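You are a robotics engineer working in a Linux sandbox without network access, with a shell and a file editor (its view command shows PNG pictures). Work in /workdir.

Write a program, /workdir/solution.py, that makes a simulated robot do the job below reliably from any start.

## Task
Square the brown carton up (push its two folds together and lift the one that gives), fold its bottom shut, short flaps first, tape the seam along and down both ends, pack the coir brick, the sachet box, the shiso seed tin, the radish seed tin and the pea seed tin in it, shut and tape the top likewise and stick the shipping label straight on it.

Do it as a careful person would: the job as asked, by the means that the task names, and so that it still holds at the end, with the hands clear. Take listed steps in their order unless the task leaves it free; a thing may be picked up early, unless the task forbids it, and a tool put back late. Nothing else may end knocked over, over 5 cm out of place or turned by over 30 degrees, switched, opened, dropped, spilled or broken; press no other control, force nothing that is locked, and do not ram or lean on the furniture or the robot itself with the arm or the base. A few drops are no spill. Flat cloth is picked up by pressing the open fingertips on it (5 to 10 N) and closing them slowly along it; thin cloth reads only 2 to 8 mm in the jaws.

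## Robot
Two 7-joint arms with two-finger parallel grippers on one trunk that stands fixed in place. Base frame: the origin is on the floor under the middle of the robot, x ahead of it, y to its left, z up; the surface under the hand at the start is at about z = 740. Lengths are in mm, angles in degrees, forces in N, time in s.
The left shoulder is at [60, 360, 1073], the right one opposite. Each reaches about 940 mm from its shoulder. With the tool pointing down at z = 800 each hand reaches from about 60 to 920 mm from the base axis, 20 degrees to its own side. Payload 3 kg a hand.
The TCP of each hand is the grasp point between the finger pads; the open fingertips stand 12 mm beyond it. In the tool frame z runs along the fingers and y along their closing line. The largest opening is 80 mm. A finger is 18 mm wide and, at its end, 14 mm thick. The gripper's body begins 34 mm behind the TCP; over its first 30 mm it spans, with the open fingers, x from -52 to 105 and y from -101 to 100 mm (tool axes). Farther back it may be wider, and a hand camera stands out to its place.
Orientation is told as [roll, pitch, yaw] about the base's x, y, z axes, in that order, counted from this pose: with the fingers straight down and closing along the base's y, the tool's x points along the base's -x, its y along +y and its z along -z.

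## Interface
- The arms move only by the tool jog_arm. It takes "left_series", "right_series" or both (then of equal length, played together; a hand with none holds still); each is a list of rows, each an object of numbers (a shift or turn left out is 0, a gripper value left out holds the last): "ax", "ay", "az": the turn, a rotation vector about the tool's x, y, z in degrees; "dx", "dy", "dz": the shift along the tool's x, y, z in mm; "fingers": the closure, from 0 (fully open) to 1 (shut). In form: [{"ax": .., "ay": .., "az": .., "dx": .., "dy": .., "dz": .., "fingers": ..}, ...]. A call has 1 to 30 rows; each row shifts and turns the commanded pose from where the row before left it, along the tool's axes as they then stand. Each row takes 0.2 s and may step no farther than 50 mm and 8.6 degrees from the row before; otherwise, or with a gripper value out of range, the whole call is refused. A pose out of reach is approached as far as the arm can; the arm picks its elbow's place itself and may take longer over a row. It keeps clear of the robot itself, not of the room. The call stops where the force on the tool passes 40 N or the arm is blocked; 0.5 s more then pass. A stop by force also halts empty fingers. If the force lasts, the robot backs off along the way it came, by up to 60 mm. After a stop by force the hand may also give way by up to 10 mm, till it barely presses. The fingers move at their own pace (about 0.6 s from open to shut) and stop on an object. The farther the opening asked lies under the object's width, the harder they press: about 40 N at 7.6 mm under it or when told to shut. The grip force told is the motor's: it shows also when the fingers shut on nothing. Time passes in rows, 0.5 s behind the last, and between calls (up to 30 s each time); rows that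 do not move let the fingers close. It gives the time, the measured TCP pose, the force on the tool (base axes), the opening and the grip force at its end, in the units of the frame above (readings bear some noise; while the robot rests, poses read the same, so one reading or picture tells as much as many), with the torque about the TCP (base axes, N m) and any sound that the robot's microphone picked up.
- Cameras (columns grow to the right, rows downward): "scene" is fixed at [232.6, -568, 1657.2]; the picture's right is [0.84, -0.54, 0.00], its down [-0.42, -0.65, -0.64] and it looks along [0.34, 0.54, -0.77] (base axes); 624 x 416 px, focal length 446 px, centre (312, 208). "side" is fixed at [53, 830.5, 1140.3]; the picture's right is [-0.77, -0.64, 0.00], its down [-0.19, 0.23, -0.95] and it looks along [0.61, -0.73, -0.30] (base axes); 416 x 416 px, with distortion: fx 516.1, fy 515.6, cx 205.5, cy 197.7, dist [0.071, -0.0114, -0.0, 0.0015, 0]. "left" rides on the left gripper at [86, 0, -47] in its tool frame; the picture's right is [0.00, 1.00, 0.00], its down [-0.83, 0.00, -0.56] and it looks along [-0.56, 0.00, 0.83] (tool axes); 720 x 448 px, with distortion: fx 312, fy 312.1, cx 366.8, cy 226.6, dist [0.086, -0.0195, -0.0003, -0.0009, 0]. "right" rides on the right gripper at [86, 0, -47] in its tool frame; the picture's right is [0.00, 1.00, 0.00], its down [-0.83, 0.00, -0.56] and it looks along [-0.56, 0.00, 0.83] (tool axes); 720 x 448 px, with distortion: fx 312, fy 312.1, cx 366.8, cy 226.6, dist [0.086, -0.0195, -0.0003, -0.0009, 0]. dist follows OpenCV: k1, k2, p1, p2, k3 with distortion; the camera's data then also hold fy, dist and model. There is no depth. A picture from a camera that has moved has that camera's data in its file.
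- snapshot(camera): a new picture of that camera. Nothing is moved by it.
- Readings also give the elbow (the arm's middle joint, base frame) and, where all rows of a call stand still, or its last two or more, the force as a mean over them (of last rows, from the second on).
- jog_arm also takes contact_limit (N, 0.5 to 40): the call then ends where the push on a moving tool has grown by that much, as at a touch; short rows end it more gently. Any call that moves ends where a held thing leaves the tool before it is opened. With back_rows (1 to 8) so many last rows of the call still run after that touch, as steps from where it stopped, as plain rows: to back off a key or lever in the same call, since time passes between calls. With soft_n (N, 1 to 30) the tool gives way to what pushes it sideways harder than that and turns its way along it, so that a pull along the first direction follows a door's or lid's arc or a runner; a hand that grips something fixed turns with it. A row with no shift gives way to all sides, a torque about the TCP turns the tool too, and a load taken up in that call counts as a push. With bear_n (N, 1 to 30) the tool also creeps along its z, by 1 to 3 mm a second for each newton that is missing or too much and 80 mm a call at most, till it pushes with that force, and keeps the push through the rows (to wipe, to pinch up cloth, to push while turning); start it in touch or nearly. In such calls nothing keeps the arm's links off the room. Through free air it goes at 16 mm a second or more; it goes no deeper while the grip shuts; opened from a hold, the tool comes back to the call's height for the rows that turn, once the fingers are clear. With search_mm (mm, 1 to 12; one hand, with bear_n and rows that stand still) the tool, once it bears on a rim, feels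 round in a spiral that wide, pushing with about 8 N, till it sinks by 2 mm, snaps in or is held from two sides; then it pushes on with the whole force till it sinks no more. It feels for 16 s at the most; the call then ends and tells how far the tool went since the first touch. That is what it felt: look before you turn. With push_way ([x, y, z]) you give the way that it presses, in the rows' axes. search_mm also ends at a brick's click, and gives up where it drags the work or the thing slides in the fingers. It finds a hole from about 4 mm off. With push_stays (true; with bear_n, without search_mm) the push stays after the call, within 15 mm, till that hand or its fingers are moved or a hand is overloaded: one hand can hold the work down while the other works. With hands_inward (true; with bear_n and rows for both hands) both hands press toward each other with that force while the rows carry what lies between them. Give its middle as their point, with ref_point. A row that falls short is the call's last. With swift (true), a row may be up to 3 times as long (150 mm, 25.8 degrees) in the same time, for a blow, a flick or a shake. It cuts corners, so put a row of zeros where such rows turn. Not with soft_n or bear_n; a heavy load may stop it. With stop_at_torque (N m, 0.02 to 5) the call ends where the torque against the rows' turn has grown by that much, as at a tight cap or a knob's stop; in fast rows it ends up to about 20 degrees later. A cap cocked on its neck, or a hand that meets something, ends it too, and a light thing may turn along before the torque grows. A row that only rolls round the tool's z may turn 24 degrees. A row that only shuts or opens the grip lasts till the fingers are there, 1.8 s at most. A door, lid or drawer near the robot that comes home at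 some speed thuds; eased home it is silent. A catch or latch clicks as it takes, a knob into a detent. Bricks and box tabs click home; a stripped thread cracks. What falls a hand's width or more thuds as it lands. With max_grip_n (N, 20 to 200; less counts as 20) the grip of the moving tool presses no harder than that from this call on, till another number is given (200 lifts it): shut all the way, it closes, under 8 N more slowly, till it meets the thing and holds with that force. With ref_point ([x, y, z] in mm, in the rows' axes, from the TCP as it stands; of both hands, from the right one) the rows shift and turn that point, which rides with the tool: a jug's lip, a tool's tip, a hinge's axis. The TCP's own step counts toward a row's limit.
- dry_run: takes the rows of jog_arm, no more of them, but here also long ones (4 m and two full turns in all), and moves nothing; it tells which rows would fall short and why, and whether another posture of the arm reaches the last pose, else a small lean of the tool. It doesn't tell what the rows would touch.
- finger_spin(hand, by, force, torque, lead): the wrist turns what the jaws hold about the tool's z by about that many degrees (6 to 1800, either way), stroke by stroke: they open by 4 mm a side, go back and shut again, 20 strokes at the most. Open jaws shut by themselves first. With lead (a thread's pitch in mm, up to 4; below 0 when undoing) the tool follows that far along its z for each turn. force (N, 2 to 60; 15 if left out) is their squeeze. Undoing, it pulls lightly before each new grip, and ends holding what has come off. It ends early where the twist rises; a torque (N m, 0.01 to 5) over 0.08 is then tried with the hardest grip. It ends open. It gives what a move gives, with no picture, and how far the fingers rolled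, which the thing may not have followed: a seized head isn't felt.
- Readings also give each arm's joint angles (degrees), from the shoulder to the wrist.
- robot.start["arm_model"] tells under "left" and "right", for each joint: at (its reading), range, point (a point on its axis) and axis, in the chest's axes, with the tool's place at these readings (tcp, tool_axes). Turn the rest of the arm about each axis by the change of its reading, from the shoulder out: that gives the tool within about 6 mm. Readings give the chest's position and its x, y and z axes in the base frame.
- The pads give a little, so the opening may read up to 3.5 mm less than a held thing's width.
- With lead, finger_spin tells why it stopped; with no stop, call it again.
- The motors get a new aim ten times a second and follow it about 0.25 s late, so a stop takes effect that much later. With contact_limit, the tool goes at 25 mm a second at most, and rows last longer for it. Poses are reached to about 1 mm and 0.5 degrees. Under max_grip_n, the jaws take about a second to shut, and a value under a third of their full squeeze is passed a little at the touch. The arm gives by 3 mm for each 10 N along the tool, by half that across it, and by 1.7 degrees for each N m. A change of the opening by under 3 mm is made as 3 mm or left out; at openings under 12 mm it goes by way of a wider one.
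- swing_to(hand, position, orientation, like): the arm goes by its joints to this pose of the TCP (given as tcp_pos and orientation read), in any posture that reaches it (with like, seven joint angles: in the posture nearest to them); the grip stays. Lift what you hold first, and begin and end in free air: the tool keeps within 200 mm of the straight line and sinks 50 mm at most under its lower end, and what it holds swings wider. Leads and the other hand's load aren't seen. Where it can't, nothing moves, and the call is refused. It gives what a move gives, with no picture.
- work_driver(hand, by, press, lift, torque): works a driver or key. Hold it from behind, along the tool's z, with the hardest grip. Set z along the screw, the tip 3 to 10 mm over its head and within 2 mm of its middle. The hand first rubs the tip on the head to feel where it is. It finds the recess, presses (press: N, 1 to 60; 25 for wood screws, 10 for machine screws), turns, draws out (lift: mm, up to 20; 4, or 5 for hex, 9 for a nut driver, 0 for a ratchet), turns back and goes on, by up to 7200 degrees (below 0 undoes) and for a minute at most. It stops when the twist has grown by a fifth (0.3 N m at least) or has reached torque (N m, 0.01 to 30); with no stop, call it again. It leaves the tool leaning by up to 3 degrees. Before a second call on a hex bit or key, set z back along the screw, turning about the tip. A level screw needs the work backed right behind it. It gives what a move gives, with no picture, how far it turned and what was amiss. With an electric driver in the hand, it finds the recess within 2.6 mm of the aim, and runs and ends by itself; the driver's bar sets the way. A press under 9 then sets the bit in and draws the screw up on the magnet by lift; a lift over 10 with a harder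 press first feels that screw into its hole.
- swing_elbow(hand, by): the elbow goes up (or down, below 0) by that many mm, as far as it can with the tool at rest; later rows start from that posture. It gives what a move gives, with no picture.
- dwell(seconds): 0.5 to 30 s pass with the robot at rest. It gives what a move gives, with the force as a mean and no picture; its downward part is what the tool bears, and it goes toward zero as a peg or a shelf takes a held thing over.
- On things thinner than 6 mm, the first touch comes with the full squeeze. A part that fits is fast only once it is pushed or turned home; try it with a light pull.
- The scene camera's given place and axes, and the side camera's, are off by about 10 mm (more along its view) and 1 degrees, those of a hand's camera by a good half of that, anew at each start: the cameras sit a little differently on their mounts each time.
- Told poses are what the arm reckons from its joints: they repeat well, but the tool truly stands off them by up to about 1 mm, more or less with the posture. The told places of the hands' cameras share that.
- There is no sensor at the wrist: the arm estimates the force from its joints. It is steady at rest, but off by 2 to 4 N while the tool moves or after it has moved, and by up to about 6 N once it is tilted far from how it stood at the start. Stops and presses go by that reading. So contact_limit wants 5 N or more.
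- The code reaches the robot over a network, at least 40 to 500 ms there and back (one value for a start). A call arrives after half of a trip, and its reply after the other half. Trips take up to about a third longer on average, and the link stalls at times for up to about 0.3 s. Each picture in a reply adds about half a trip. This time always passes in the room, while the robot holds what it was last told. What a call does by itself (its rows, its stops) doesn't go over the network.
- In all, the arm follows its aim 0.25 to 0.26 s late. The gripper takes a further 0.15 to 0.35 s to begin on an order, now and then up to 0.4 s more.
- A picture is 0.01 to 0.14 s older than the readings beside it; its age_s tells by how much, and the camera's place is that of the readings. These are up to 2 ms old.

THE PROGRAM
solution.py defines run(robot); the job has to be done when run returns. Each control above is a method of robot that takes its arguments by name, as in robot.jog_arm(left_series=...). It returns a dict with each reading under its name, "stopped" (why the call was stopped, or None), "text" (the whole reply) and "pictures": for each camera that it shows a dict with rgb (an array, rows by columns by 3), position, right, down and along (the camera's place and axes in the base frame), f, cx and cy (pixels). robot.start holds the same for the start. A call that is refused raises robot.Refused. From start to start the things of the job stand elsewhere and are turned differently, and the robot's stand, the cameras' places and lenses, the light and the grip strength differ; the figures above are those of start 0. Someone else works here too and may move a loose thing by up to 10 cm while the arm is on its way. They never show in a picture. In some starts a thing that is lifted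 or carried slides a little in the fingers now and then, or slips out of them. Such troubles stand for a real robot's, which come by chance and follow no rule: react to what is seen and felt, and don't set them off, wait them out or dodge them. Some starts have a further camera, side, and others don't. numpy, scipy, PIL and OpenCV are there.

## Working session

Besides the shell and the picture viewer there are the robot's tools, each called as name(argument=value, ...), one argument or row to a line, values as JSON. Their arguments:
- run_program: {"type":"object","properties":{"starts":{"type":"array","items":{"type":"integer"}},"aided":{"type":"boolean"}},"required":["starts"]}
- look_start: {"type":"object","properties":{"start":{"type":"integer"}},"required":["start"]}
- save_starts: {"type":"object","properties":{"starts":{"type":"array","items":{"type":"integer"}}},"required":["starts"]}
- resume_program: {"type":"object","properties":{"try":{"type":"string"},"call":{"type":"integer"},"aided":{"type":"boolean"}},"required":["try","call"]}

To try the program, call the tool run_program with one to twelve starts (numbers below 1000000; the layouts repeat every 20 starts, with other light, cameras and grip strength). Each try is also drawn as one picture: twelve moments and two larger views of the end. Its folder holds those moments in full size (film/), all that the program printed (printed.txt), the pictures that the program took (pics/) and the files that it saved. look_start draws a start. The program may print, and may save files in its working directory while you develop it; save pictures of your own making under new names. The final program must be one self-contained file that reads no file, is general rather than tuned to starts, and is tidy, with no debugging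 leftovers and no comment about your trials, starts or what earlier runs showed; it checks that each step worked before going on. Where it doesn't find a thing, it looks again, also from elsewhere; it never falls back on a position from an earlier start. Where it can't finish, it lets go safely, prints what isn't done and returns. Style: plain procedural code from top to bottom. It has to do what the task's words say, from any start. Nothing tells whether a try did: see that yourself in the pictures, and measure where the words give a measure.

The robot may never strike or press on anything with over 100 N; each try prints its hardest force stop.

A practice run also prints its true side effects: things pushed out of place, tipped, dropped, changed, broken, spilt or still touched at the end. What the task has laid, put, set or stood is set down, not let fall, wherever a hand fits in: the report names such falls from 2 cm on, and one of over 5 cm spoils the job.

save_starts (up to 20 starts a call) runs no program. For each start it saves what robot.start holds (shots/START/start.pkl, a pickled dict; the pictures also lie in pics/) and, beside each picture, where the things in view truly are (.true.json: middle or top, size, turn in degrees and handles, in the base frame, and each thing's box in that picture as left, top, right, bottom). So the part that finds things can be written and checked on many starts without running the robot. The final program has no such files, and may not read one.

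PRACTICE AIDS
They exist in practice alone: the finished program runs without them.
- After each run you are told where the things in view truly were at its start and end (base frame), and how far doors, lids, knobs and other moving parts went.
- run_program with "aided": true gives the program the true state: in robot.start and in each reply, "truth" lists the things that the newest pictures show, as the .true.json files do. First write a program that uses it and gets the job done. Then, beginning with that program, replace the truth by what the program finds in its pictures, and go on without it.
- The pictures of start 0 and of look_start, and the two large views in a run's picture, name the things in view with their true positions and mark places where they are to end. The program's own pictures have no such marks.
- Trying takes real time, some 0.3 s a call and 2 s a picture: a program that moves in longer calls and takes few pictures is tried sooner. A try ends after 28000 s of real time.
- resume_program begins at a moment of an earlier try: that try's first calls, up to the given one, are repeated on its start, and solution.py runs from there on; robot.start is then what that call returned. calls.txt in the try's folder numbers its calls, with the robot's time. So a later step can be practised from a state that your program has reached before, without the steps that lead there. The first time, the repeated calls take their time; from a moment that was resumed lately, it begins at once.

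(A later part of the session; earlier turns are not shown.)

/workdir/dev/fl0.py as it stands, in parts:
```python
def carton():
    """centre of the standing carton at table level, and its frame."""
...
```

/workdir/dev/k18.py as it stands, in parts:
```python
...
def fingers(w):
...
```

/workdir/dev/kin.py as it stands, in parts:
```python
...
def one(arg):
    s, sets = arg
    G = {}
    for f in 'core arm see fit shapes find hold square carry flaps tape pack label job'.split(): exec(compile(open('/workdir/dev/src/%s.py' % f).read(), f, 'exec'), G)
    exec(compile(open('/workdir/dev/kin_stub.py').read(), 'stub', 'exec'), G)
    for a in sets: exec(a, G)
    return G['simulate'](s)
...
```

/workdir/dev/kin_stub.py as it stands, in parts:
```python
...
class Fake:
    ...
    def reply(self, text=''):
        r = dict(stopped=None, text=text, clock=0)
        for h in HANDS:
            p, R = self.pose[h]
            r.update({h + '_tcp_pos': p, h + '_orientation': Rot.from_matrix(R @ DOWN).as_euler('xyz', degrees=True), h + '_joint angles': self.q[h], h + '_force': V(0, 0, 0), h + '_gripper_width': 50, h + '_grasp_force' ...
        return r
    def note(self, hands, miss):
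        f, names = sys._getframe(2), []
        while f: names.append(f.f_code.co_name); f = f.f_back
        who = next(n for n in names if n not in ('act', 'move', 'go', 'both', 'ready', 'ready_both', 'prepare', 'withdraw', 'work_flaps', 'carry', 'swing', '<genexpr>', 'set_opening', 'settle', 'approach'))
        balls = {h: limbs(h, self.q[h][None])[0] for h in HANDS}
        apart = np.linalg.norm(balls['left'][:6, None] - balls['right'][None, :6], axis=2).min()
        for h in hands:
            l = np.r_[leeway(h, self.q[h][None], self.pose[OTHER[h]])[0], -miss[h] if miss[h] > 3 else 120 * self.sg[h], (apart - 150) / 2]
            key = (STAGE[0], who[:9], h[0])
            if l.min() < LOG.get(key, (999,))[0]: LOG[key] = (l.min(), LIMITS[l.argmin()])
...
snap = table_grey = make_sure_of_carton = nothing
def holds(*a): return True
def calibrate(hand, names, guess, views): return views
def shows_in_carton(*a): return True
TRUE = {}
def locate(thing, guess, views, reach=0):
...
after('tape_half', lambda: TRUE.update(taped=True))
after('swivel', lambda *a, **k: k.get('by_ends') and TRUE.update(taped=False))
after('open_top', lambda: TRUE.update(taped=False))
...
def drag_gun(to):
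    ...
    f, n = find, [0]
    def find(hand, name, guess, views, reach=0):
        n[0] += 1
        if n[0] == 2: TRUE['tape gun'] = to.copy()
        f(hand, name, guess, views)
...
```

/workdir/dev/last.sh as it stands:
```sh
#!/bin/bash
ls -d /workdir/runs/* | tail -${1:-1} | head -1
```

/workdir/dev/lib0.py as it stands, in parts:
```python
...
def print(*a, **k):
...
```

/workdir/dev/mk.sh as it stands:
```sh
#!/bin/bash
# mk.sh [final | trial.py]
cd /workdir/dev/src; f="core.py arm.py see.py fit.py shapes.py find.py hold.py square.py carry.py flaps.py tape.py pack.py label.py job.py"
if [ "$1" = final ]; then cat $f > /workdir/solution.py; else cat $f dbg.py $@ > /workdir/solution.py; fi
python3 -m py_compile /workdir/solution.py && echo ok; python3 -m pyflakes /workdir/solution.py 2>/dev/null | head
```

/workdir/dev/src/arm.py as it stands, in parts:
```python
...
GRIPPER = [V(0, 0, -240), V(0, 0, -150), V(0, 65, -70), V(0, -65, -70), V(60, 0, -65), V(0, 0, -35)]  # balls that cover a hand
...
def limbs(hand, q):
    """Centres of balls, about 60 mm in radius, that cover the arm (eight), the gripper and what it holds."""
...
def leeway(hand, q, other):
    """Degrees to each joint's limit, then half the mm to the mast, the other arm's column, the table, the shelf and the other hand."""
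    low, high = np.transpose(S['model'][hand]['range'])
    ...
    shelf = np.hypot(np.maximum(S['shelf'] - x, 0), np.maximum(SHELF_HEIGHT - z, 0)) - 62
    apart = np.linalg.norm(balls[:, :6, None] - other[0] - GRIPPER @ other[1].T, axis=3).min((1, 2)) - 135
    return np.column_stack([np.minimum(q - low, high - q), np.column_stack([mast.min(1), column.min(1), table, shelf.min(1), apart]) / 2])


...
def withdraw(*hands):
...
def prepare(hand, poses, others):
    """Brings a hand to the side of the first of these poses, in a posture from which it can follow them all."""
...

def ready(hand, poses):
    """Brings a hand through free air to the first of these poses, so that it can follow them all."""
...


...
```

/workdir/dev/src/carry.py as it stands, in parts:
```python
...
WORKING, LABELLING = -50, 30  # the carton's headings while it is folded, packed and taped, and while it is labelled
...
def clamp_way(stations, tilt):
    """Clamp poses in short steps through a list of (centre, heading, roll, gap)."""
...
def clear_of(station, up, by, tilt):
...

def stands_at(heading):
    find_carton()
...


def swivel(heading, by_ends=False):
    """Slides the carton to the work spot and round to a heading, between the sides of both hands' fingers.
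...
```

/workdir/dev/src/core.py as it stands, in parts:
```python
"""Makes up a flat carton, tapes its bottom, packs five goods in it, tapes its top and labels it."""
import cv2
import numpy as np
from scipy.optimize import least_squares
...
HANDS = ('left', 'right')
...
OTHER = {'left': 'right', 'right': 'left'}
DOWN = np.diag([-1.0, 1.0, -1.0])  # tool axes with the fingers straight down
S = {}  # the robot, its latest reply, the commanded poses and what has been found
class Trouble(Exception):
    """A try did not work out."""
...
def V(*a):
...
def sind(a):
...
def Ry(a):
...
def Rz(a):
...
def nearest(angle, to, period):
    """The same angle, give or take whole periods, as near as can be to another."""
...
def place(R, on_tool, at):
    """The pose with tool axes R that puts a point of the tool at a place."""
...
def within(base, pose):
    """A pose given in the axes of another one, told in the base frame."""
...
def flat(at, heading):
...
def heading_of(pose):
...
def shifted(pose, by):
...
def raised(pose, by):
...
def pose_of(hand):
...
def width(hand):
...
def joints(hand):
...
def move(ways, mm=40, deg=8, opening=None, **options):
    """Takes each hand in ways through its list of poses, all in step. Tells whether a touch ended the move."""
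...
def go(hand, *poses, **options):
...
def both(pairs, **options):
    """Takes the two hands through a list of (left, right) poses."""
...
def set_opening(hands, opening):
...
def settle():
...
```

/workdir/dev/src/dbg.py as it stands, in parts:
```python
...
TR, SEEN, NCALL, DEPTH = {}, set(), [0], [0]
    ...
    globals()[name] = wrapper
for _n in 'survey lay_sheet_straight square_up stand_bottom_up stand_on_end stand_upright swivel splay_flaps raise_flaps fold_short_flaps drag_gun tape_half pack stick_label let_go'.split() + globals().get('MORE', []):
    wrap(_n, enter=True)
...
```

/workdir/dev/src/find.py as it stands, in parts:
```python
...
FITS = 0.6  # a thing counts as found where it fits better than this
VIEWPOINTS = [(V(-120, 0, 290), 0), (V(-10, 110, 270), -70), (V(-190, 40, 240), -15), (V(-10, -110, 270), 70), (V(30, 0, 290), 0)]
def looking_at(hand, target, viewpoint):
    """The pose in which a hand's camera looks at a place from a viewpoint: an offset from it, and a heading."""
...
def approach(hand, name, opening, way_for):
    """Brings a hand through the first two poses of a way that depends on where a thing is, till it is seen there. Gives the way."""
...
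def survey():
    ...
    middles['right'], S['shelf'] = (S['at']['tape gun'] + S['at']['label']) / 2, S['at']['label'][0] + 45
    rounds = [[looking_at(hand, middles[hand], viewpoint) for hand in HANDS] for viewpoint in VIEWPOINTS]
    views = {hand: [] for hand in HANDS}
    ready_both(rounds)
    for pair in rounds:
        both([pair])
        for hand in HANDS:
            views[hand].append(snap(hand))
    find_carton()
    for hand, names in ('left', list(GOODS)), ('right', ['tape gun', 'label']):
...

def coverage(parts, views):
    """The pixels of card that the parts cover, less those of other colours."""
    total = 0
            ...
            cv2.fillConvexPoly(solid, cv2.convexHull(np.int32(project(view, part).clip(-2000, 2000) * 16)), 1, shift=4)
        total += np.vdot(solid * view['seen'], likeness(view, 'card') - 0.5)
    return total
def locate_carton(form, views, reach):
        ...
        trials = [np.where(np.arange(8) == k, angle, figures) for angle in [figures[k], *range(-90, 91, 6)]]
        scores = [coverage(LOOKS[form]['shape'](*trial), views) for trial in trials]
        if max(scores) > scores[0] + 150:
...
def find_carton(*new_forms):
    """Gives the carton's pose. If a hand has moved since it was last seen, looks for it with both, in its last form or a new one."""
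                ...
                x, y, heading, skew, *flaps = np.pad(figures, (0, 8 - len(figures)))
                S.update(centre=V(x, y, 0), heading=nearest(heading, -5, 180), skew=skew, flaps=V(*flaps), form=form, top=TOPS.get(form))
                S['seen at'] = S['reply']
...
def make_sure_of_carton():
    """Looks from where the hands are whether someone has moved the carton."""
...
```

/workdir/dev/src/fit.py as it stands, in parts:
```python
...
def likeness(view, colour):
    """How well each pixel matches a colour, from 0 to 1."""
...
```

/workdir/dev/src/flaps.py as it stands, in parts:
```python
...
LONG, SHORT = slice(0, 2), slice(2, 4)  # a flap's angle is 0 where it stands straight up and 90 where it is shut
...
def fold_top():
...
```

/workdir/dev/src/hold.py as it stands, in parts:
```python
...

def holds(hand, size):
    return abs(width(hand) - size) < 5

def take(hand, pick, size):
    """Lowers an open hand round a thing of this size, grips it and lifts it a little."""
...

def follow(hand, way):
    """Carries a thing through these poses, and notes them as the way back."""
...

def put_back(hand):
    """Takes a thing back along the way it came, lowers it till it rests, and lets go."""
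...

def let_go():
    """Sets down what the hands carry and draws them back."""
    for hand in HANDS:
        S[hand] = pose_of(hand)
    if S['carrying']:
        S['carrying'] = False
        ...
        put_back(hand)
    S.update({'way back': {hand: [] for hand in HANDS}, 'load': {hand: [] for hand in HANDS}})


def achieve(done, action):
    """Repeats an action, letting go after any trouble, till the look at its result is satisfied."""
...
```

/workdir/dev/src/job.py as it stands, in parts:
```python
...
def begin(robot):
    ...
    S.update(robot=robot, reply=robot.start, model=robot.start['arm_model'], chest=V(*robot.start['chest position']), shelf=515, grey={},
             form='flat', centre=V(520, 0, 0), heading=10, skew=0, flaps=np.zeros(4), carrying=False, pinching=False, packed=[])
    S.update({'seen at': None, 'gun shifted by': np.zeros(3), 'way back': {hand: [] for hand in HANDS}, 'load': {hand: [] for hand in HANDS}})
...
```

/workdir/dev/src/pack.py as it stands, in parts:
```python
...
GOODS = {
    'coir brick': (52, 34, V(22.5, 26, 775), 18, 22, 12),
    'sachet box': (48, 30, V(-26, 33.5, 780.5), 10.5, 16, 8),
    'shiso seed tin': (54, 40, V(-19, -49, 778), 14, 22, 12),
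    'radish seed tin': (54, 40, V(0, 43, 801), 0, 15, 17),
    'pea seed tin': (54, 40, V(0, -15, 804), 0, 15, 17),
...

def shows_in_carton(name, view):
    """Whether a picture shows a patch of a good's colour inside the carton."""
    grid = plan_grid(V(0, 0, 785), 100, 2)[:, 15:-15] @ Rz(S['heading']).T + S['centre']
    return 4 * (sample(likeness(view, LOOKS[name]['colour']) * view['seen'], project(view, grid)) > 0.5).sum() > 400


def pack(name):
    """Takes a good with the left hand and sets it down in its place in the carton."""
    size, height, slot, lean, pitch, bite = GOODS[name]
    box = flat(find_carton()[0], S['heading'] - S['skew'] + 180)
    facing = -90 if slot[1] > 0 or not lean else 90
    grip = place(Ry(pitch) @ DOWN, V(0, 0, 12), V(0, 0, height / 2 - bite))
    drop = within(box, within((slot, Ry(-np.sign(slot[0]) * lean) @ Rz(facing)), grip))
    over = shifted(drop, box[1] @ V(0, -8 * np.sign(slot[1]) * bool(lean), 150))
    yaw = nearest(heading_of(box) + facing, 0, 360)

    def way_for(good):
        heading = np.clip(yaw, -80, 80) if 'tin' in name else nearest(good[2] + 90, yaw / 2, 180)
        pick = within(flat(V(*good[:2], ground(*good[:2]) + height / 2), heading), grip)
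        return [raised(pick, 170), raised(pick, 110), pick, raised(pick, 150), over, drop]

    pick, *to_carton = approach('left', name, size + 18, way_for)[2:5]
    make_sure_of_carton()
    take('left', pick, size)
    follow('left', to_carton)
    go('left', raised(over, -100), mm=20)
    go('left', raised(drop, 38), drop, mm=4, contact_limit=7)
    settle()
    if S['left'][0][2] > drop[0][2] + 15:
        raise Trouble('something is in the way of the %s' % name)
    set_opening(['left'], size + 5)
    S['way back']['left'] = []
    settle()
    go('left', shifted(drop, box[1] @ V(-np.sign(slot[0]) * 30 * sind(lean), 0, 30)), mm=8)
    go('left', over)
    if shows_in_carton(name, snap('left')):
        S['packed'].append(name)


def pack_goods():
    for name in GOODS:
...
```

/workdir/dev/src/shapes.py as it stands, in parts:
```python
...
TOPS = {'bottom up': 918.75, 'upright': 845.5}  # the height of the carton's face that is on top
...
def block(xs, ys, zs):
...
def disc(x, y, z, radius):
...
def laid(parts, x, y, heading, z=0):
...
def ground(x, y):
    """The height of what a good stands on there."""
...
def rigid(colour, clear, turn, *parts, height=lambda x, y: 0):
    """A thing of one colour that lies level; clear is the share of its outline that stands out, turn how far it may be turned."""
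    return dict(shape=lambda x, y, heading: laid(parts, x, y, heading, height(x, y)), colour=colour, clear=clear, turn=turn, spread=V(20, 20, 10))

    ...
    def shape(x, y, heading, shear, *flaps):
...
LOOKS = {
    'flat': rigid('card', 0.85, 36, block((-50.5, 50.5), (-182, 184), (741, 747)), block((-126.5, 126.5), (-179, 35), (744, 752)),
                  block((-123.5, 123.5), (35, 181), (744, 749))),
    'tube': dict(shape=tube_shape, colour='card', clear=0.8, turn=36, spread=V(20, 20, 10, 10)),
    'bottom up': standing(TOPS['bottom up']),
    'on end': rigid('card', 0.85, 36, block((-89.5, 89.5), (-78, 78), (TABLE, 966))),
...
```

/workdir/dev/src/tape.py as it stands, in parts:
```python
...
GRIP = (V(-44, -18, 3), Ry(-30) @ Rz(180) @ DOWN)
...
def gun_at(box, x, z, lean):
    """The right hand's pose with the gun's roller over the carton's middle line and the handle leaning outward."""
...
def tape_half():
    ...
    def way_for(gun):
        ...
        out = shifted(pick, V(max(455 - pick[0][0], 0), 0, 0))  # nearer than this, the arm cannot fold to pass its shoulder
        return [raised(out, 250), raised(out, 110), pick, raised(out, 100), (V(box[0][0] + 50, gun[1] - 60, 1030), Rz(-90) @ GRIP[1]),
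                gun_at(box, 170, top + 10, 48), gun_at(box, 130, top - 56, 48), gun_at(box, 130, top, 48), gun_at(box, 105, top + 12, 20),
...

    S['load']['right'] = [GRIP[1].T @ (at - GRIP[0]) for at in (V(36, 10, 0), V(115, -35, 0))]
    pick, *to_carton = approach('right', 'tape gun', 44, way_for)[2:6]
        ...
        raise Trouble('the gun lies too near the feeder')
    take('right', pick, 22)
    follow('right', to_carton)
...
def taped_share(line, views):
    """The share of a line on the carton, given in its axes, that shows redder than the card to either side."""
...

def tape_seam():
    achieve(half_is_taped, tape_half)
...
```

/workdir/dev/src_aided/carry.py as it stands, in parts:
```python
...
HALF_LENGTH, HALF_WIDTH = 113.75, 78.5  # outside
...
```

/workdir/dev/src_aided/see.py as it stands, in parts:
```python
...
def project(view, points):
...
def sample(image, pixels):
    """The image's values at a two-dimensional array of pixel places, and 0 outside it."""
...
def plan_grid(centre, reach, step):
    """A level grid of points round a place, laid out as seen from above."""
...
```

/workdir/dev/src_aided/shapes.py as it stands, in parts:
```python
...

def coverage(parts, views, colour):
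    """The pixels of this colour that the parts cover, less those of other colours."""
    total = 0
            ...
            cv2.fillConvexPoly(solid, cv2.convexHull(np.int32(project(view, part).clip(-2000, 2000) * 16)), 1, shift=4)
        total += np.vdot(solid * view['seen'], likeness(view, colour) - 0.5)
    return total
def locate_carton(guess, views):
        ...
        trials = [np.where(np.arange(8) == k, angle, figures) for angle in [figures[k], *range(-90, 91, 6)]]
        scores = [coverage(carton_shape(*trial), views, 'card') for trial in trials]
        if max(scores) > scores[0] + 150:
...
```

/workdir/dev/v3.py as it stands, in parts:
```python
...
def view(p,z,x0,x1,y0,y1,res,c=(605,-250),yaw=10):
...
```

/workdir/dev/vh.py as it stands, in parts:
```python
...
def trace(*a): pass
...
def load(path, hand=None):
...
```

View /tmp/m.png

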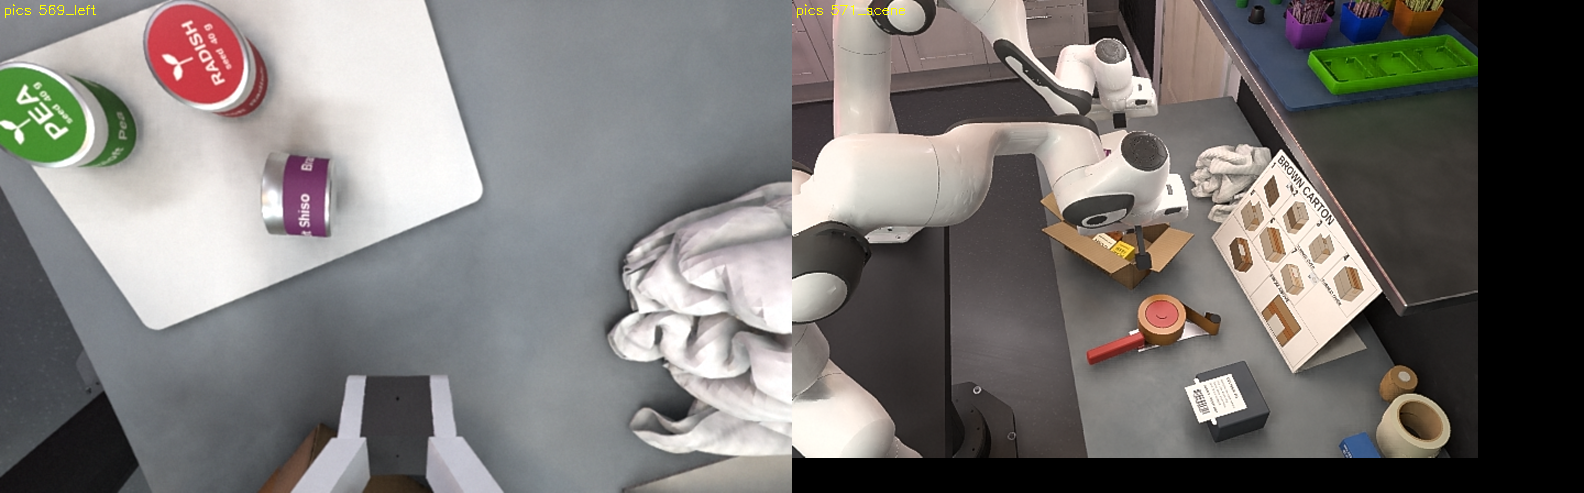

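```bash
cd /workdir/dev; python3 - <<'EOF'
import re
def sub(f, old, new):
    s = open('src/' + f).read(); assert s.count(old) == 1, (f, old, s.count(old)); open('src/' + f, 'w').write(s.replace(old, new))
def cut(f, a, b, new):
    s = open('src/' + f).read(); i = s.index(a); j = s.index(b, i) if b else len(s); open('src/' + f, 'w').write(s[:i] + new + s[j:])
sub('core.py', 'import cv2\n', 'from contextlib import suppress\n\nimport cv2\n')
cut('carry.py', 'def stands_at', None, '''def swivel(heading, ends=0):
    """Slides the carton to the work spot and turns it to a heading, between the sides of both hands' fingers.

    They hold its long walls, or its ends if the hands are turned on it by 90 degrees either way."""
    find_carton()
    stiff = S['form'] == 'upright' or S['flaps'][SHORT].min() > 55
    gap = (HALF_LENGTH - HALF_WIDTH) * bool(ends) - 4.5 * stiff
    tilt, depth = (55, 14) if S['flaps'][LONG].min() < 20 else (78, 28)
    height = V(0, 0, S['top'] - depth)
    first, last = (S['centre'] + height, S['heading'] + ends, 0, gap), (S['spot'] + height, heading + ends, 0, gap)
    way = clamp_way([first, last], tilt)
    before = [clear_of(first, 110, 42, tilt - 8), clear_of(first, 0, 19, tilt), clear_of(first, 0, 0, tilt)]
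    after = [clear_of(last, 0, 19, tilt), clear_of(last, 110, 42, tilt - 8)]
    ready_both(before + way[::3] + after)
    make_sure_of_carton()
    both(before[1:2], opening=56 if ends else 80, mm=20)
    both(before[2:], mm=4)
    both(way, mm=15, deg=5)
    both(after[:1], mm=5)
    both(after[1:])
    S.update(centre=S['spot'], heading=nearest(heading, -5, 180))


def errors(heading):
    """How far the carton is from the work spot, lengthwise and crosswise, and from a heading."""
    find_carton()
    return abs(Rz(-S['heading']) @ (S['centre'] - S['spot']) + V(0, 0, S['heading'] - heading))


def set_carton(heading):
    """Brings the carton to the work spot and a heading. Fingers slip along its walls, so it is pushed lengthwise by its ends."""
    tolerance = V(14, 14, 4) if heading == WORKING else V(30, 30, 4)

    def shift():
        lengthwise, _, turn = errors(WORKING)
        if lengthwise < tolerance[0]:
            swivel(heading)
        else:
            swivel(WORKING, ends=90 * (turn < 15))

    achieve(lambda: (errors(heading) < tolerance).all(), shift)


def turn_carton_round():
    """Turns the shut carton end for end."""
    set_carton(WORKING + 90)
    swivel(WORKING + 180, ends=-90)
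''')
cut('tape.py', 'def tape_seam', None, '''def bare_half_is_next():
    find_carton()
    right, left = (taped_share(block(side * np.arange(30, 101, 10), (0,), (S['top'],)), S['views']) for side in (1, -1))
    return left > right


def tape_seam():
    achieve(half_is_taped, tape_half)
    achieve(bare_half_is_next, turn_carton_round)
    achieve(half_is_taped, tape_half)
''')
cut('hold.py', 'def take', 'def follow', '''def take(hand, name, pick, size):
    """Lowers an open hand round a thing of this size, grips it and lifts it a little."""
    go(hand, raised(pick, 45))
    go(hand, pick, mm=7)
    set_opening([hand], 0)
    settle()
    S['held'][hand], S['way back'][hand] = name, [pick]
    if abs(width(hand) - size) > 5:
        raise Trouble('the %s hand missed its grip on the %s' % (hand, name))
    go(hand, raised(pick, 20), mm=8)


''')
cut('hold.py', 'def holds', 'def take', '')
cut('hold.py', 'def put_back', 'def achieve', '''def release(hand, opening):
    set_opening([hand], opening)
    S['held'][hand], S['load'][hand] = None, []


def put_back(hand):
    """Takes a thing back along the way it came, lowers it till it rests, and lets go."""
    pick, *way = S['way back'][hand]
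    go(hand, *way[::-1], raised(pick, 18), mm=30, deg=6)
    go(hand, pick, mm=3, contact_limit=12)
    release(hand, min(width(hand) + 22, 80))
    go(hand, raised(pick, 45), *way[:1])


def let_go():
    """Sets down what the hands carry and draws them back. Notes where a thing has left the fingers."""
    for hand in HANDS:
        S[hand] = pose_of(hand)
        if S['held'][hand] and width(hand) < 10:
            S['at'][S['held'][hand]][:2] = S[hand][0][:2]
            S['astray'].add(S['held'][hand])
            release(hand, 0)
    if S['carrying']:
        S['carrying'] = False
        with suppress(Trouble):
            both([[raised(S[hand], -150) for hand in HANDS]], mm=4, contact_limit=10)
    for hand in HANDS[::-1]:
        with suppress(Trouble):
            go(hand, raised(S[hand], 60) if S['held'][hand] else shifted(S[hand], -35 * S[hand][1][:, 2]), mm=12)
        with suppress(Trouble):
            go(hand, raised(S[hand], max(1000 - S[hand][0][2], 0)), mm=15)
    for hand in HANDS:
        if S['held'][hand]:
            with suppress(Trouble):
                put_back(hand)


''')
sub('hold.py', '''            try:
                let_go()
            except Trouble:
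                pass
''', '''            let_go()
''')
sub('tape.py', "take('right', pick, 22)", "take('right', 'tape gun', pick, 22)")
sub('job.py', "packed=[])", "packed=set(), astray=set())")
sub('job.py', """'way back': {hand: [] for hand in HANDS}, 'load'""", """'held': dict.fromkeys(HANDS), 'way back': {}, 'load'""")
sub('find.py', "def coverage(parts, views):\n    \"\"\"The pixels of card that the parts cover, less those of other colours.\"\"\"", "def coverage(parts, views, colour):\n    \"\"\"The pixels of a colour that the parts cover, less those of other colours.\"\"\"")
sub('find.py', "likeness(view, 'card') - 0.5", "likeness(view, colour) - 0.5")
sub('find.py', "(*trial), views) for", "(*trial), views, 'card') for")
sub('find.py', "flaps=V(*flaps),", "flaps=np.minimum(flaps, 90),")
cut('pack.py', 'def shows_in_carton', None, '''def shows_in_carton(name, view):
    """Whether a picture shows a patch of a good's colour inside the carton."""
    grid = plan_grid(V(0, 0, 785), 100, 2)[:, 15:-15] @ Rz(S['heading']).T + S['centre']
    return 4 * (sample(likeness(view, LOOKS[name]['colour']) * view['seen'], project(view, grid)) > 0.5).sum() > 400


def on_its_side(name):
    """The look of a good that has tipped over about its y axis. Of a tin, only the band shows its colour."""
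    size, height = GOODS[name][:2]
    parts = [disc(0, 0, height / 2 + z, 27) for z in (-12.3, 12.3)] if 'tin' in name else LOOKS[name]['shape'](0, 0, 0)
    parts = [np.vstack(parts)] if 'tin' in name else [part - V(0, 0, ground(0, 0)) for part in parts]
    return rigid(LOOKS[name]['colour'], 0.9, 90, *[part @ Ry(90).T + V(-height / 2, 0, size / 2) for part in parts], height=ground)


def stand_up(name, figures, views):
    """Pushes a good that lies on its side over by its upper edge; a tin from the end at which its lid shows."""
    base, size = ground(*figures[:2]), GOODS[name][0]
    lid = disc(0, 0, 25.3, 24.2) @ Ry(90).T + V(0, 0, size / 2)
    heading = max(figures[2] + V(0, 180), key=lambda heading: coverage(laid([lid], *figures[:2], heading, base), views, LOOKS[name]['colour']))
    good = flat(V(*figures[:2], base + size + 6), heading)
    way = [within(good, (V(x, 0, up), Rz(nearest(0, -heading, 90)) @ DOWN)) for x, up in ((50, 150), (50, 0), (-15, 0), (-15, 150))]
    ready('left', way)
    go('left', way[1], opening=0, mm=20)
    go('left', way[2], mm=4)
    go('left', way[3])
    S['at'][name] = V(*within(good, flat(V(-45, 0, 0), 0))[0][:2], nearest(heading, 0, 180))


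def look_for_stray(name):
    """Looks for a good that has left the fingers: in the carton, then round where it was lost, then on the board."""
    ready('left', [looking_at('left', S['centre'], VIEWPOINTS[-1])])
    if shows_in_carton(name, snap('left')):
        return S['packed'].add(name)
    for guess in (S['at'][name], S['at']['picking board']):
        views = look_round(['left'], {'left': guess})['left']
        upright, tipped = (locate(look, guess, views, 250) for look in (LOOKS[name], on_its_side(name)))
        if tipped[0] > max(upright[0], FITS):
            return stand_up(name, tipped[1], views)
        if upright[0] > FITS:
            S['at'][name] = upright[1]
            return
    raise Trouble('the %s has fallen out of sight' % name)


def pack(name):
    """Takes a good with the left hand and sets it down in its place in the carton."""
    size, height, slot, lean, pitch, bite = GOODS[name]
    box = flat(find_carton()[0], S['heading'] - S['skew'] + 180)
    facing = -90 if slot[1] > 0 or not lean else 90
    grip = place(Ry(pitch) @ DOWN, V(0, 0, 12), V(0, 0, height / 2 - bite))
    drop = within(box, within((slot, Ry(-np.sign(slot[0]) * lean) @ Rz(facing)), grip))
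    over = shifted(drop, box[1] @ V(0, -8 * np.sign(slot[1]) * bool(lean), 150))
    yaw = nearest(heading_of(box) + facing, 0, 360)

    def way_for(good):
        heading = np.clip(yaw, -80, 80) if 'tin' in name else nearest(good[2] + 90, yaw / 2, 180)
        pick = within(flat(V(*good[:2], ground(*good[:2]) + height / 2), heading), grip)
        return [raised(pick, 170), raised(pick, 110), pick, raised(pick, 150), over, drop]

    pick, *to_carton = approach('left', name, size + 18, way_for)[2:5]
    make_sure_of_carton()
    S['astray'].add(name)
    take('left', name, pick, size)
    follow('left', to_carton)
    go('left', raised(over, -100), mm=20)
    go('left', raised(drop, 38), drop, mm=4, contact_limit=7)
    settle()
    if S['left'][0][2] > drop[0][2] + 15:
        raise Trouble('something is in the way of the %s' % name)
    release('left', size + 5)
    settle()
    go('left', shifted(drop, box[1] @ V(-np.sign(slot[0]) * 30 * sind(lean), 0, 30)), mm=8)
    go('left', over)
    if shows_in_carton(name, snap('left')):
        S['packed'].add(name)


def pack_goods():
    def get_in(name):
        if name in S['astray']:
            look_for_stray(name)
        if name not in S['packed']:
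            pack(name)

    for name in GOODS:
        achieve(lambda: name in S['packed'], lambda: get_in(name))
''')
sub('find.py', '''    rounds = [[looking_at(hand, middles[hand], viewpoint) for hand in HANDS] for viewpoint in VIEWPOINTS]
    views = {hand: [] for hand in HANDS}
    ready_both(rounds)
    for pair in rounds:
        both([pair])
        for hand in HANDS:
            views[hand].append(snap(hand))
''', '''    views = look_round(middles)
''')
sub('pack.py', "look_round(['left'], {'left': guess})", "look_round({'left': guess})")
sub('find.py', "def find(hand", '''def look_round(targets):
    """Takes pictures from all the viewpoints round each hand's target."""
    ways = {hand: [looking_at(hand, target, viewpoint) for viewpoint in VIEWPOINTS] for hand, target in targets.items()}
    get_ready(ways)
    views = {hand: [] for hand in ways}
    for k in range(len(VIEWPOINTS)):
        move({hand: [way[k]] for hand, way in ways.items()})
        for hand in ways:
            views[hand].append(snap(hand))
    return views


def find(hand''')
cut('arm.py', 'def ready(', None, '''def get_ready(ways):
    """Brings each hand in ways through free air to the first of its poses, so that it can follow them all."""
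    withdraw(*ways)
    for hand, poses in ways.items():
        prepare(hand, poses, ways.get(OTHER[hand], [S[OTHER[hand]]] * len(poses)))
    move({hand: poses[:1] for hand, poses in ways.items()})


def ready(hand, poses):
    get_ready({hand: poses})


def ready_both(pairs):
    get_ready(dict(zip(HANDS, zip(*pairs))))
''')
sub('dbg.py', 'tape_half pack stick_label', 'tape_half pack look_for_stray stand_up stick_label')
s = open('kin_stub.py').read()
s = s.replace("k.get('by_ends') and", "k.get('ends') == -90 and").replace("'ready', 'ready_both',", "'ready', 'ready_both', 'get_ready',").replace("def holds(*a): return True\n", "def bare_half_is_next(): find_carton(); return not TRUE['taped']\nWIDTH = [50]\n_take = take\ndef take(hand, name, pick, size): WIDTH[0] = size; _take(hand, name, pick, size)\n").replace("h + '_gripper_width': 50", "h + '_gripper_width': WIDTH[0]")
open('kin_stub.py', 'w').write(s)
EOF
./mk.sh; time python3 kin.py all 2>&1 | tail -20 | cut -c1-330
```

```text
ok
0 L[ 639 -457] G[ 574 -287    9] {} spot [550 -15] sw [23, 20]: 
1 L[ 512 -456] G[ 544 -280   10] {'drag': [-15.0, 20.0, -10.0]} spot [527  12] sw [53, 38]: 6/roll_tape/r 5q6, 7/stick_lab/l 3q1
2 L[ 523 -452] G[ 500 -290   13] {'drag': [-12.0, 16.0, -8.0]} spot [538  -2] sw [49, 54]: 
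3 L[ 662 -518] G[ 651 -331   13] {'drag': [-6.0, 8.0, -4.0]} spot [562 -51] sw [26, 24]: 
4 L[ 533 -408] G[ 468 -244   12] {} spot [548  28] sw [42, 55]: 0/look_roun/l 3q4, 6/roll_tape/r 7q6, 7/stick_lab/l 5q1
5 L[ 483 -409] G[ 498 -236   11] {'drag': [-15.0, 20.0, -10.0]} spot [498  56] sw [49, 56]: 6/roll_tape/r 1q6
6 L[ 648 -407] G[ 630 -236    8] {'drag': [-6.0, 8.0, -4.0]} spot [550  44] sw [34, 22]: 6/roll_tape/r 7q6
7 L[ 472 -400] G[ 455 -250   10] {'drag': [-12.0, 16.0, -8.0]} spot [487  38] sw [47, 57]: 6/roll_tape/r -0q6
8 L[ 622 -500] G[ 605 -350   10] {'drag': [-12.0, 16.0, -8.0]} spot [550 -62] sw [28, 22]: 
9 L[ 522 -550] G[ 505 -400   10] {'drag': [-12.0, 16.0, -8.0]} spot [ 537 -112] sw [40, 45]: 
10 L[ 700 -362] G[ 620 -154   10] {} spot [600 118] sw [34, 6]: 
11 L[ 660 -506] G[ 607 -323   13] {} spot [560 -51] sw [35, 25]: 
12 L[ 622 -550] G[ 591 -386    9] {'drag': [-6.0, 8.0, -4.0]} spot [ 550 -106] sw [29, 27]: 
13 L[ 487 -461] G[ 455 -300   10] {'drag': [-6.0, 8.0, -4.0]} spot [502 -20] sw [44, 59]: 6/roll_tape/r 4q6, 6/put_back/r -27q6, 6/release/r -27q6, 6/find_cart/r -6q6, 7/stick_lab/l -0q1
14 L[ 672 -456] G[ 598 -289   10] {} spot [572 -17] sw [36, 24]: 
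15 L[ 621 -471] G[ 550 -280   13] {} spot [550  -8] sw [30, 27]: 
16 L[ 622 -400] G[ 605 -250   10] {'drag': [-12.0, 16.0, -8.0]} spot [550  38] sw [31, 20]: 6/roll_tape/r 7q6, 7/stick_lab/l 5q1
17 L[ 551 -453] G[ 490 -287    9] {} spot [550 -15] sw [39, 33]: 0/look_roun/l 3q4
18 L[ 621 -508] G[ 601 -327    9] {} spot [550 -55] sw [33, 28]: 
19 L[ 572 -450] G[ 528 -284   14] {'drag': [-3.0, 4.0, -2.0]} spot [550  -8] sw [29, 24]: 
real	4m4.916s
user	7m29.453s
sys	0m20.081s
```

```bash
cd /workdir/dev; cat > ed.py <<'EOF'
def sub(f, old, new):
    s = open('/workdir/dev/src/' + f).read(); assert s.count(old) == 1, (f, old, s.count(old)); open('/workdir/dev/src/' + f, 'w').write(s.replace(old, new))
def cut(f, a, b, new):
    s = open('/workdir/dev/src/' + f).read(); i = s.index(a); j = s.index(b, i) if b else len(s); open('/workdir/dev/src/' + f, 'w').write(s[:i] + new + s[j:])
EOF
python3 - <<'EOF'
from ed import *
cut('tape.py', "        return [raised(out, 250)", "    S['load']['right'] = [GRIP", """        there = [pick, raised(out, 100), (V(box[0][0] + 50, gun[1] - 60, 1030), Rz(-90) @ GRIP[1]), gun_at(box, 170, top + 10, 48)]
        stroke = [gun_at(box, x, top + z, lean) for x, z, lean in ((130, -56, 48), (130, 0, 48), (105, 12, 20), (-10, 12, 20), (100, 60, 30))]
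        return [raised(out, 250), raised(out, 110)] + there + stroke + there[::-1]

""")
sub('shapes.py', """    return dict(shape=lambda x, y, heading: laid(parts, x, y, heading, height(x, y)), colour=colour, clear=clear, turn=turn, spread=V(20, 20, 10))""",
"""    def shape(x, y, heading):
        return laid(parts, x, y, heading, height(x, y))
    return dict(shape=shape, parts=parts, colour=colour, clear=clear, turn=turn, spread=V(20, 20, 10))""")
cut('pack.py', "    parts = [disc(0, 0, height / 2", "    return rigid(", """    parts = [np.vstack([disc(0, 0, height / 2 + z, size / 2) for z in (-12.3, 12.3)])] if 'tin' in name else LOOKS[name]['parts']
""")
EOF
python3 kin.py 13,7,5,1 2>&1 | tail -20 | cut -c1-330; python3 -c "
import pickle; c = pickle.load(open('/workdir/runs/095_start30/cal2.pkl','rb')); print(c)"; sed -n 514,521p ../runs/095_start30/calls.txt; grep -n "picking board" ../runs/095_start30/log.txt | head -3; python3 -c "
import pickle; L=pickle.load(open('/workdir/dev/layouts.pkl','rb'))[10]; print({k:(v['centre'],v['yaw']) for k,v in L.items() if not k.startswith('brown')})"
```

```text
13 L[ 487 -461] G[ 455 -300   10] {'drag': [-6.0, 8.0, -4.0]} spot [502 -20] sw [44, 59]: 4/pack/l -7AA, 4/pack/r -7AA, 4/release/l -7AA, 6/roll_tape/r 4q6, 7/stick_lab/l -0q1
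7 L[ 472 -400] G[ 455 -250   10] {'drag': [-12.0, 16.0, -8.0]} spot [487  38] sw [47, 59]: 6/take/r 5q5, 6/put_back/r 4q5, 6/release/r 4q5
5 L[ 483 -409] G[ 498 -236   11] {'drag': [-15.0, 20.0, -10.0]} spot [498  56] sw [49, 58]: 
1 L[ 512 -456] G[ 544 -280   10] {'drag': [-15.0, 20.0, -10.0]} spot [527  12] sw [52, 38]: 6/roll_tape/r 5q6, 7/stick_lab/l 3q1
{'camera error': {'left': array([ 1.00526192, -0.15561717, -1.09772208,  0.30176324,  0.21804263,
        0.5872227 ]), 'right': array([ 3.69194475,  0.77419164, -0.67348385,  0.18757812,  0.03868598,
       -0.03825009])}, 'grey': {'left': array([155.66876, 158.27078, 158.23245], dtype=float32), 'right': array([120.35328, 127.15277, 129.95187], dtype=float32)}}
514 843.8 s jog_arm
515 845.0 s jog_arm
516 848.3 s jog_arm
517 848.4 s snapshot
518 848.6 s snapshot
519 848.8 s snapshot
520 849.0 s snapshot
{'coir brick': ([548.0, 431.0, 763.0], 103.0), 'sachet box': ([686.0, 456.0, 761.0], 96.0), 'shiso seed tin': ([691.0, 553.0, 766.0], 92.0), 'radish seed tin': ([600.0, 536.0, 766.0], 102.0), 'pea seed tin': ([510.0, 520.0, 766.0], 112.0), 'shipping label': ([700.0, -362.0, 815.0], -85.0), 'picking board': ([609.0, 489.0, 743.0], 100.0), 'red tape gun': ([620.0, -154.0, 769.0], 10.0), 'label feeder': ([733.0, -360.0, 777.0], -85.0)}
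```

```bash
cd /workdir/dev; python3 - <<'EOF'
from ed import *
sub('arm.py', """    apart = np.linalg.norm(balls[:, :6, None] - other[0] - GRIPPER @ other[1].T, axis=3).min((1, 2)) - 135
""", """    stays = np.allclose(other[0], S[OTHER[hand]][0])
    others = limbs(OTHER[hand], joints(OTHER[hand])[None])[0] if stays else other[0] + GRIPPER @ other[1].T
    apart = np.linalg.norm(balls[:, :6, None] - others, axis=3).min((1, 2)) - 135
""")
sub('arm.py', "the shelf and the other hand.", "the shelf and the other arm.")
EOF
cat > src/t1.py <<'EOF'
def trial():
    S.update(pickle.load(open('/workdir/runs/095_start30/cal2.pkl', 'rb')))
    L = pickle.load(open('/workdir/dev/layouts.pkl', 'rb'))[10]
    S['at'] = {n: V(*L[n]['centre'][:2], nearest(L[n]['yaw'], 0, 180)) for n in [*GOODS, 'picking board']}
    S['at']['tape gun'] = V(620, -154, 10); S['at']['label'] = V(700, -362, 5)
    S.update(shelf=745, spot=V(600, 118, 0), centre=V(600, 118, 0), heading=-50, form='upright', top=TOPS['upright'], flaps=V(-66, -66, -72, -72))
    S['packed'] = {'coir brick', 'sachet box'}; S['held']['left'] = 'shiso seed tin'
    settle()
    let_go()
    pack_goods()
    fold_top()
EOF
./mk.sh t1.py
```

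```text
ok
```

resume_program(
  try="095_start30",
  call=516,
  aided=true,
)

```text
start 30: the program ran to its end; ended at 856 s after 5 calls; force stops 0; side effects: kit shiso is still touched; picture: runs/103_start30/film.png
truly, at the start (base frame, mm): brown carton middle [648.0, 204.0, 742.0], turned -78.0 degrees; coir brick middle [548.0, 431.0, 763.0], turned 103.0 degrees; brown carton inside top [604.0, 195.0, 818.0], turned -78.0 degrees; sachet box middle [686.0, 456.0, 761.0], turned 96.0 degrees; shiso seed tin middle [691.0, 553.0, 766.0], turned 92.0 degrees; radish seed tin middle [600.0, 536.0, 766.0], turned 102.0 degrees; pea seed tin middle [510.0, 520.0, 766.0], turned 112.0 degrees; shipping label middle [700.0, -362.0, 815.0], turned -85.0 degrees; brown carton back bottom flap middle [592.0, 39.0, 751.0], turned to 0.0 degrees (shut 90.0, open 0.0); brown carton right bottom flap middle [603.0, 6.0, 744.0], turned to -0.0 degrees (shut 90.0, open 0.0); brown carton front bottom flap middle [561.0, 186.0, 742.0], turned to 0.0 degrees (shut 90.0, open 0.0); brown carton back wall middle [679.0, 58.0, 751.0], turned to 178.0 degrees (shut 90.0, open 0.0); brown carton left bottom flap middle [557.0, 221.0, 748.0], turned to 0.0 degrees (shut 90.0, open 0.0); red tape gun middle [620.0, -154.0, 769.0], turned 10.0 degrees; brown carton left wall middle [640.0, 239.0, 748.0], turned to 2.0 degrees (shut 90.0, open 0.0); brown carton back top flap middle [766.0, 76.0, 751.0], turned to 0.0 degrees (shut 90.0, open 0.0)
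truly, at the end (base frame, mm): brown carton middle [539.0, 69.0, 792.0], turned 129.0 degrees; coir brick middle [564.0, 121.0, 763.0], turned 129.0 degrees; brown carton inside top [598.0, 118.0, 748.0], turned 129.0 degrees; sachet box middle [593.0, 74.0, 762.0], turned 129.0 degrees; shiso seed tin middle [647.0, 129.0, 989.0], turned 32.0 degrees; radish seed tin middle [600.0, 536.0, 766.0], turned 102.0 degrees; pea seed tin middle [510.0, 520.0, 766.0], turned 112.0 degrees; shipping label middle [700.0, -362.0, 815.0], turned -85.0 degrees; brown carton back top flap middle [684.0, 189.0, 859.0], turned to -65.6 degrees (shut 90.0, open 0.0); brown carton left top flap middle [692.0, 4.0, 851.0], turned to -71.7 degrees (shut 90.0, open 0.0); brown carton front top flap middle [512.0, 47.0, 858.0], turned to -67.2 degrees (shut 90.0, open 0.0); brown carton back wall middle [657.0, 167.0, 792.0], turned to 90.3 degrees (shut 90.0, open 0.0); brown carton right top flap middle [504.0, 232.0, 851.0], turned to -71.8 degrees (shut 90.0, open 0.0); brown carton left wall middle [669.0, 32.0, 792.0], turned to 89.7 degrees (shut 90.0, open 0.0); brown carton right wall middle [527.0, 204.0, 792.0], turned to 89.7 degrees (shut 90.0, open 0.0); brown carton back bottom flap middle [628.0, 143.0, 742.0], turned to 90.0 degrees (shut 90.0, open 0.0)
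truly, parts that move: brown carton back bottom flap turns from 90 (shut) to 0 (open) degrees: 0 at the start, 0 to 90 on the way, 90 at the end; brown carton right bottom flap turns from 90 (shut) to 0 (open) degrees: -0 at the start, -0 to -0 on the way, -0 at the end; brown carton front bottom flap turns from 90 (shut) to 0 (open) degrees: 0 at the start, 0 to 0 on the way, 0 at the end; brown carton back wall turns from 90 (shut) to 0 (open) degrees: 178 at the start, 90.3 to 178 on the way, 90.3 at the end; brown carton left bottom flap turns from 90 (shut) to 0 (open) degrees: 0 at the start, 0 to 89.8 on the way, 89.8 at the end; brown carton left wall turns from 90 (shut) to 0 (open) degrees: 2 at the start, 2 to 89.7 on the way, 89.7 at the end; brown carton back top flap turns from 90 (shut) to 0 (open) degrees: 0 at the start, -65.6 to 0 on the way, -65.6 at the end; brown carton left top flap turns from 90 (shut) to 0 (open) degrees: -71.7 at the start, -71.7 to -71.7 on the way, -71.7 at the end
```

```bash
cd /workdir; cut -c1-240 $(dev/last.sh)/log.txt
```

```text
#1 let_go t=852
#5 CRASH     try: r = f(*a, **k)
             ~^^^^^^^^^
  File "solution.py", line 821, in let_go
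    put_back(hand)
    ~~~~~~~~^^^^^^
  File "solution.py", line 794, in put_back
    pick, *way = S['way back'][hand]
                 ~~~~~~~~~~~~~^^^^^^
KeyError: 'left'

#5 END t=856 cpu 0
```

```bash
cd /workdir/dev; cat > src/t1.py <<'EOF'
def trial():
    S.update(pickle.load(open('/workdir/runs/095_start30/cal2.pkl', 'rb')))
    L = pickle.load(open('/workdir/dev/layouts.pkl', 'rb'))[10]
    S['at'] = {n: V(*L[n]['centre'][:2], nearest(L[n]['yaw'], 0, 180)) for n in [*GOODS, 'picking board']}
    S['at']['tape gun'] = V(620, -154, 10); S['at']['label'] = V(700, -362, 5)
    S.update(shelf=745, spot=V(600, 118, 0), centre=V(600, 118, 0), heading=-50, form='upright', top=TOPS['upright'], flaps=V(-66, -66, -72, -72))
    S['packed'] = {'coir brick', 'sachet box'}; S['held']['left'] = 'shiso seed tin'
    settle()
    go('left', raised(S['left'], 40), (V(600, 430, 960), Rz(-80) @ Ry(22) @ DOWN), (V(600, 440, 900), Rz(-80) @ Ry(-50) @ DOWN), (V(600, 440, 815), Rz(-80) @ Ry(-50) @ DOWN))
    set_opening(['left'], 70); settle(); go('left', raised(S['left'], 150), opening=0); settle()
    trace(TR['shiso seed tin'])
    let_go()
    pack_goods()
    fold_top()
EOF
./mk.sh t1.py
```

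```text
ok
```

resume_program(
  try="095_start30",
  call=516,
  aided=true,
)

```text
start 30: the program ran to its end; ended at 857 s after 2 calls; force stops 1, the hardest at 40 N; side effects: kit shiso is still touched; kit radish is still touched; picture: runs/104_start30/film.png
truly, at the start (base frame, mm): brown carton middle [648.0, 204.0, 742.0], turned -78.0 degrees; coir brick middle [548.0, 431.0, 763.0], turned 103.0 degrees; brown carton inside top [604.0, 195.0, 818.0], turned -78.0 degrees; sachet box middle [686.0, 456.0, 761.0], turned 96.0 degrees; shiso seed tin middle [691.0, 553.0, 766.0], turned 92.0 degrees; radish seed tin middle [600.0, 536.0, 766.0], turned 102.0 degrees; pea seed tin middle [510.0, 520.0, 766.0], turned 112.0 degrees; shipping label middle [700.0, -362.0, 815.0], turned -85.0 degrees; brown carton back bottom flap middle [592.0, 39.0, 751.0], turned to 0.0 degrees (shut 90.0, open 0.0); brown carton right bottom flap middle [603.0, 6.0, 744.0], turned to -0.0 degrees (shut 90.0, open 0.0); brown carton front bottom flap middle [561.0, 186.0, 742.0], turned to 0.0 degrees (shut 90.0, open 0.0); brown carton back wall middle [679.0, 58.0, 751.0], turned to 178.0 degrees (shut 90.0, open 0.0); brown carton left bottom flap middle [557.0, 221.0, 748.0], turned to 0.0 degrees (shut 90.0, open 0.0); red tape gun middle [620.0, -154.0, 769.0], turned 10.0 degrees; brown carton left wall middle [640.0, 239.0, 748.0], turned to 2.0 degrees (shut 90.0, open 0.0); brown carton back top flap middle [766.0, 76.0, 751.0], turned to 0.0 degrees (shut 90.0, open 0.0)
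truly, at the end (base frame, mm): brown carton middle [539.0, 69.0, 792.0], turned 129.0 degrees; coir brick middle [564.0, 121.0, 763.0], turned 129.0 degrees; brown carton inside top [598.0, 118.0, 748.0], turned 129.0 degrees; sachet box middle [593.0, 74.0, 762.0], turned 129.0 degrees; shiso seed tin middle [601.0, 424.0, 816.0], turned 76.0 degrees; radish seed tin middle [600.0, 537.0, 766.0], turned 102.0 degrees; pea seed tin middle [510.0, 520.0, 766.0], turned 112.0 degrees; shipping label middle [700.0, -362.0, 815.0], turned -85.0 degrees; picking board middle [609.0, 489.0, 743.0], turned 100.0 degrees; brown carton right top flap middle [504.0, 232.0, 851.0], turned to -71.8 degrees (shut 90.0, open 0.0); brown carton right wall middle [527.0, 204.0, 792.0], turned to 89.7 degrees (shut 90.0, open 0.0); brown carton back top flap middle [684.0, 189.0, 859.0], turned to -65.6 degrees (shut 90.0, open 0.0); brown carton left top flap middle [692.0, 4.0, 851.0], turned to -71.7 degrees (shut 90.0, open 0.0); brown carton front top flap middle [512.0, 47.0, 858.0], turned to -67.2 degrees (shut 90.0, open 0.0); brown carton back wall middle [657.0, 167.0, 792.0], turned to 90.3 degrees (shut 90.0, open 0.0); brown carton right bottom flap middle [551.0, 175.0, 746.0], turned to 89.8 degrees (shut 90.0, open 0.0)
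truly, parts that move: brown carton back bottom flap turns from 90 (shut) to 0 (open) degrees: 0 at the start, 0 to 90 on the way, 90 at the end; brown carton right bottom flap turns from 90 (shut) to 0 (open) degrees: -0 at the start, -0 to 89.8 on the way, 89.8 at the end; brown carton front bottom flap turns from 90 (shut) to 0 (open) degrees: 0 at the start, 0 to 0 on the way, 0 at the end; brown carton back wall turns from 90 (shut) to 0 (open) degrees: 178 at the start, 90.3 to 178 on the way, 90.3 at the end; brown carton left bottom flap turns from 90 (shut) to 0 (open) degrees: 0 at the start, 0 to 0 on the way, 0 at the end; brown carton left wall turns from 90 (shut) to 0 (open) degrees: 2 at the start, 2 to 89.7 on the way, 89.7 at the end; brown carton back top flap turns from 90 (shut) to 0 (open) degrees: 0 at the start, -65.6 to 0 on the way, -65.6 at the end; brown carton left top flap turns from 90 (shut) to 0 (open) degrees: -71.7 at the start, -71.7 to -71.7 on the way, -71.7 at the end
```

```bash
cd /workdir; cut -c1-240 $(dev/last.sh)/log.txt
```

```text
#2 ['stops so far: 1, the hardest at 40 N', 'stopped in row 21 (left hand): the force on the tool passed its limit at 40 N (the readings are from after the stop); the commanded pose is now the measured one']
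#2 CRASH                                    ~~~~~^^
  File "solution.py", line 1604, in trial
    go('left', raised(S['left'], 40), (V(600, 430, 960), Rz(-80) @ Ry(22) @ DOWN), (V(600, 440, 900), Rz(-80) @ Ry(-50) @ DOWN), (V(600, 440, 815), Rz(-80) @ Ry(-50) @ DOWN))
    ~~^^^^^^^^^^^^^^^^^^^^^^^^^^^^^^^^^^^^^^^^^^^^^^^^^^^^^^^^^^^^^^^^^^^^^^^^^^^^^^^^^^^^^^^^^^^^^^^^^^^^^^^^^^^^^^^^^^^^^^^^^^^^^^^^^^^^^^^^^^^^^^^^^^^^^^^^^^^^^^^^^^^^^^^^
  File "solution.py", line 181, in go
    return move({hand: poses}, **options)
  File "solution.py", line 174, in move
    raise Trouble(reply['stopped'] or 'a hand fell short of its aim')
<run_path>.Trouble: stopped in row 21 (left hand): the force on the tool passed its limit at 40 N (the readings are from after the stop); the commanded pose is now the measured one

#2 END t=857 cpu 0
```

```bash
cd /workdir/dev; sed -i 's/(V(600, 440, 815), Rz(-80) @ Ry(-50) @ DOWN)/(V(600, 455, 850), Rz(-80) @ Ry(-55) @ DOWN)/' src/t1.py; ./mk.sh t1.py
```

```text
ok
```

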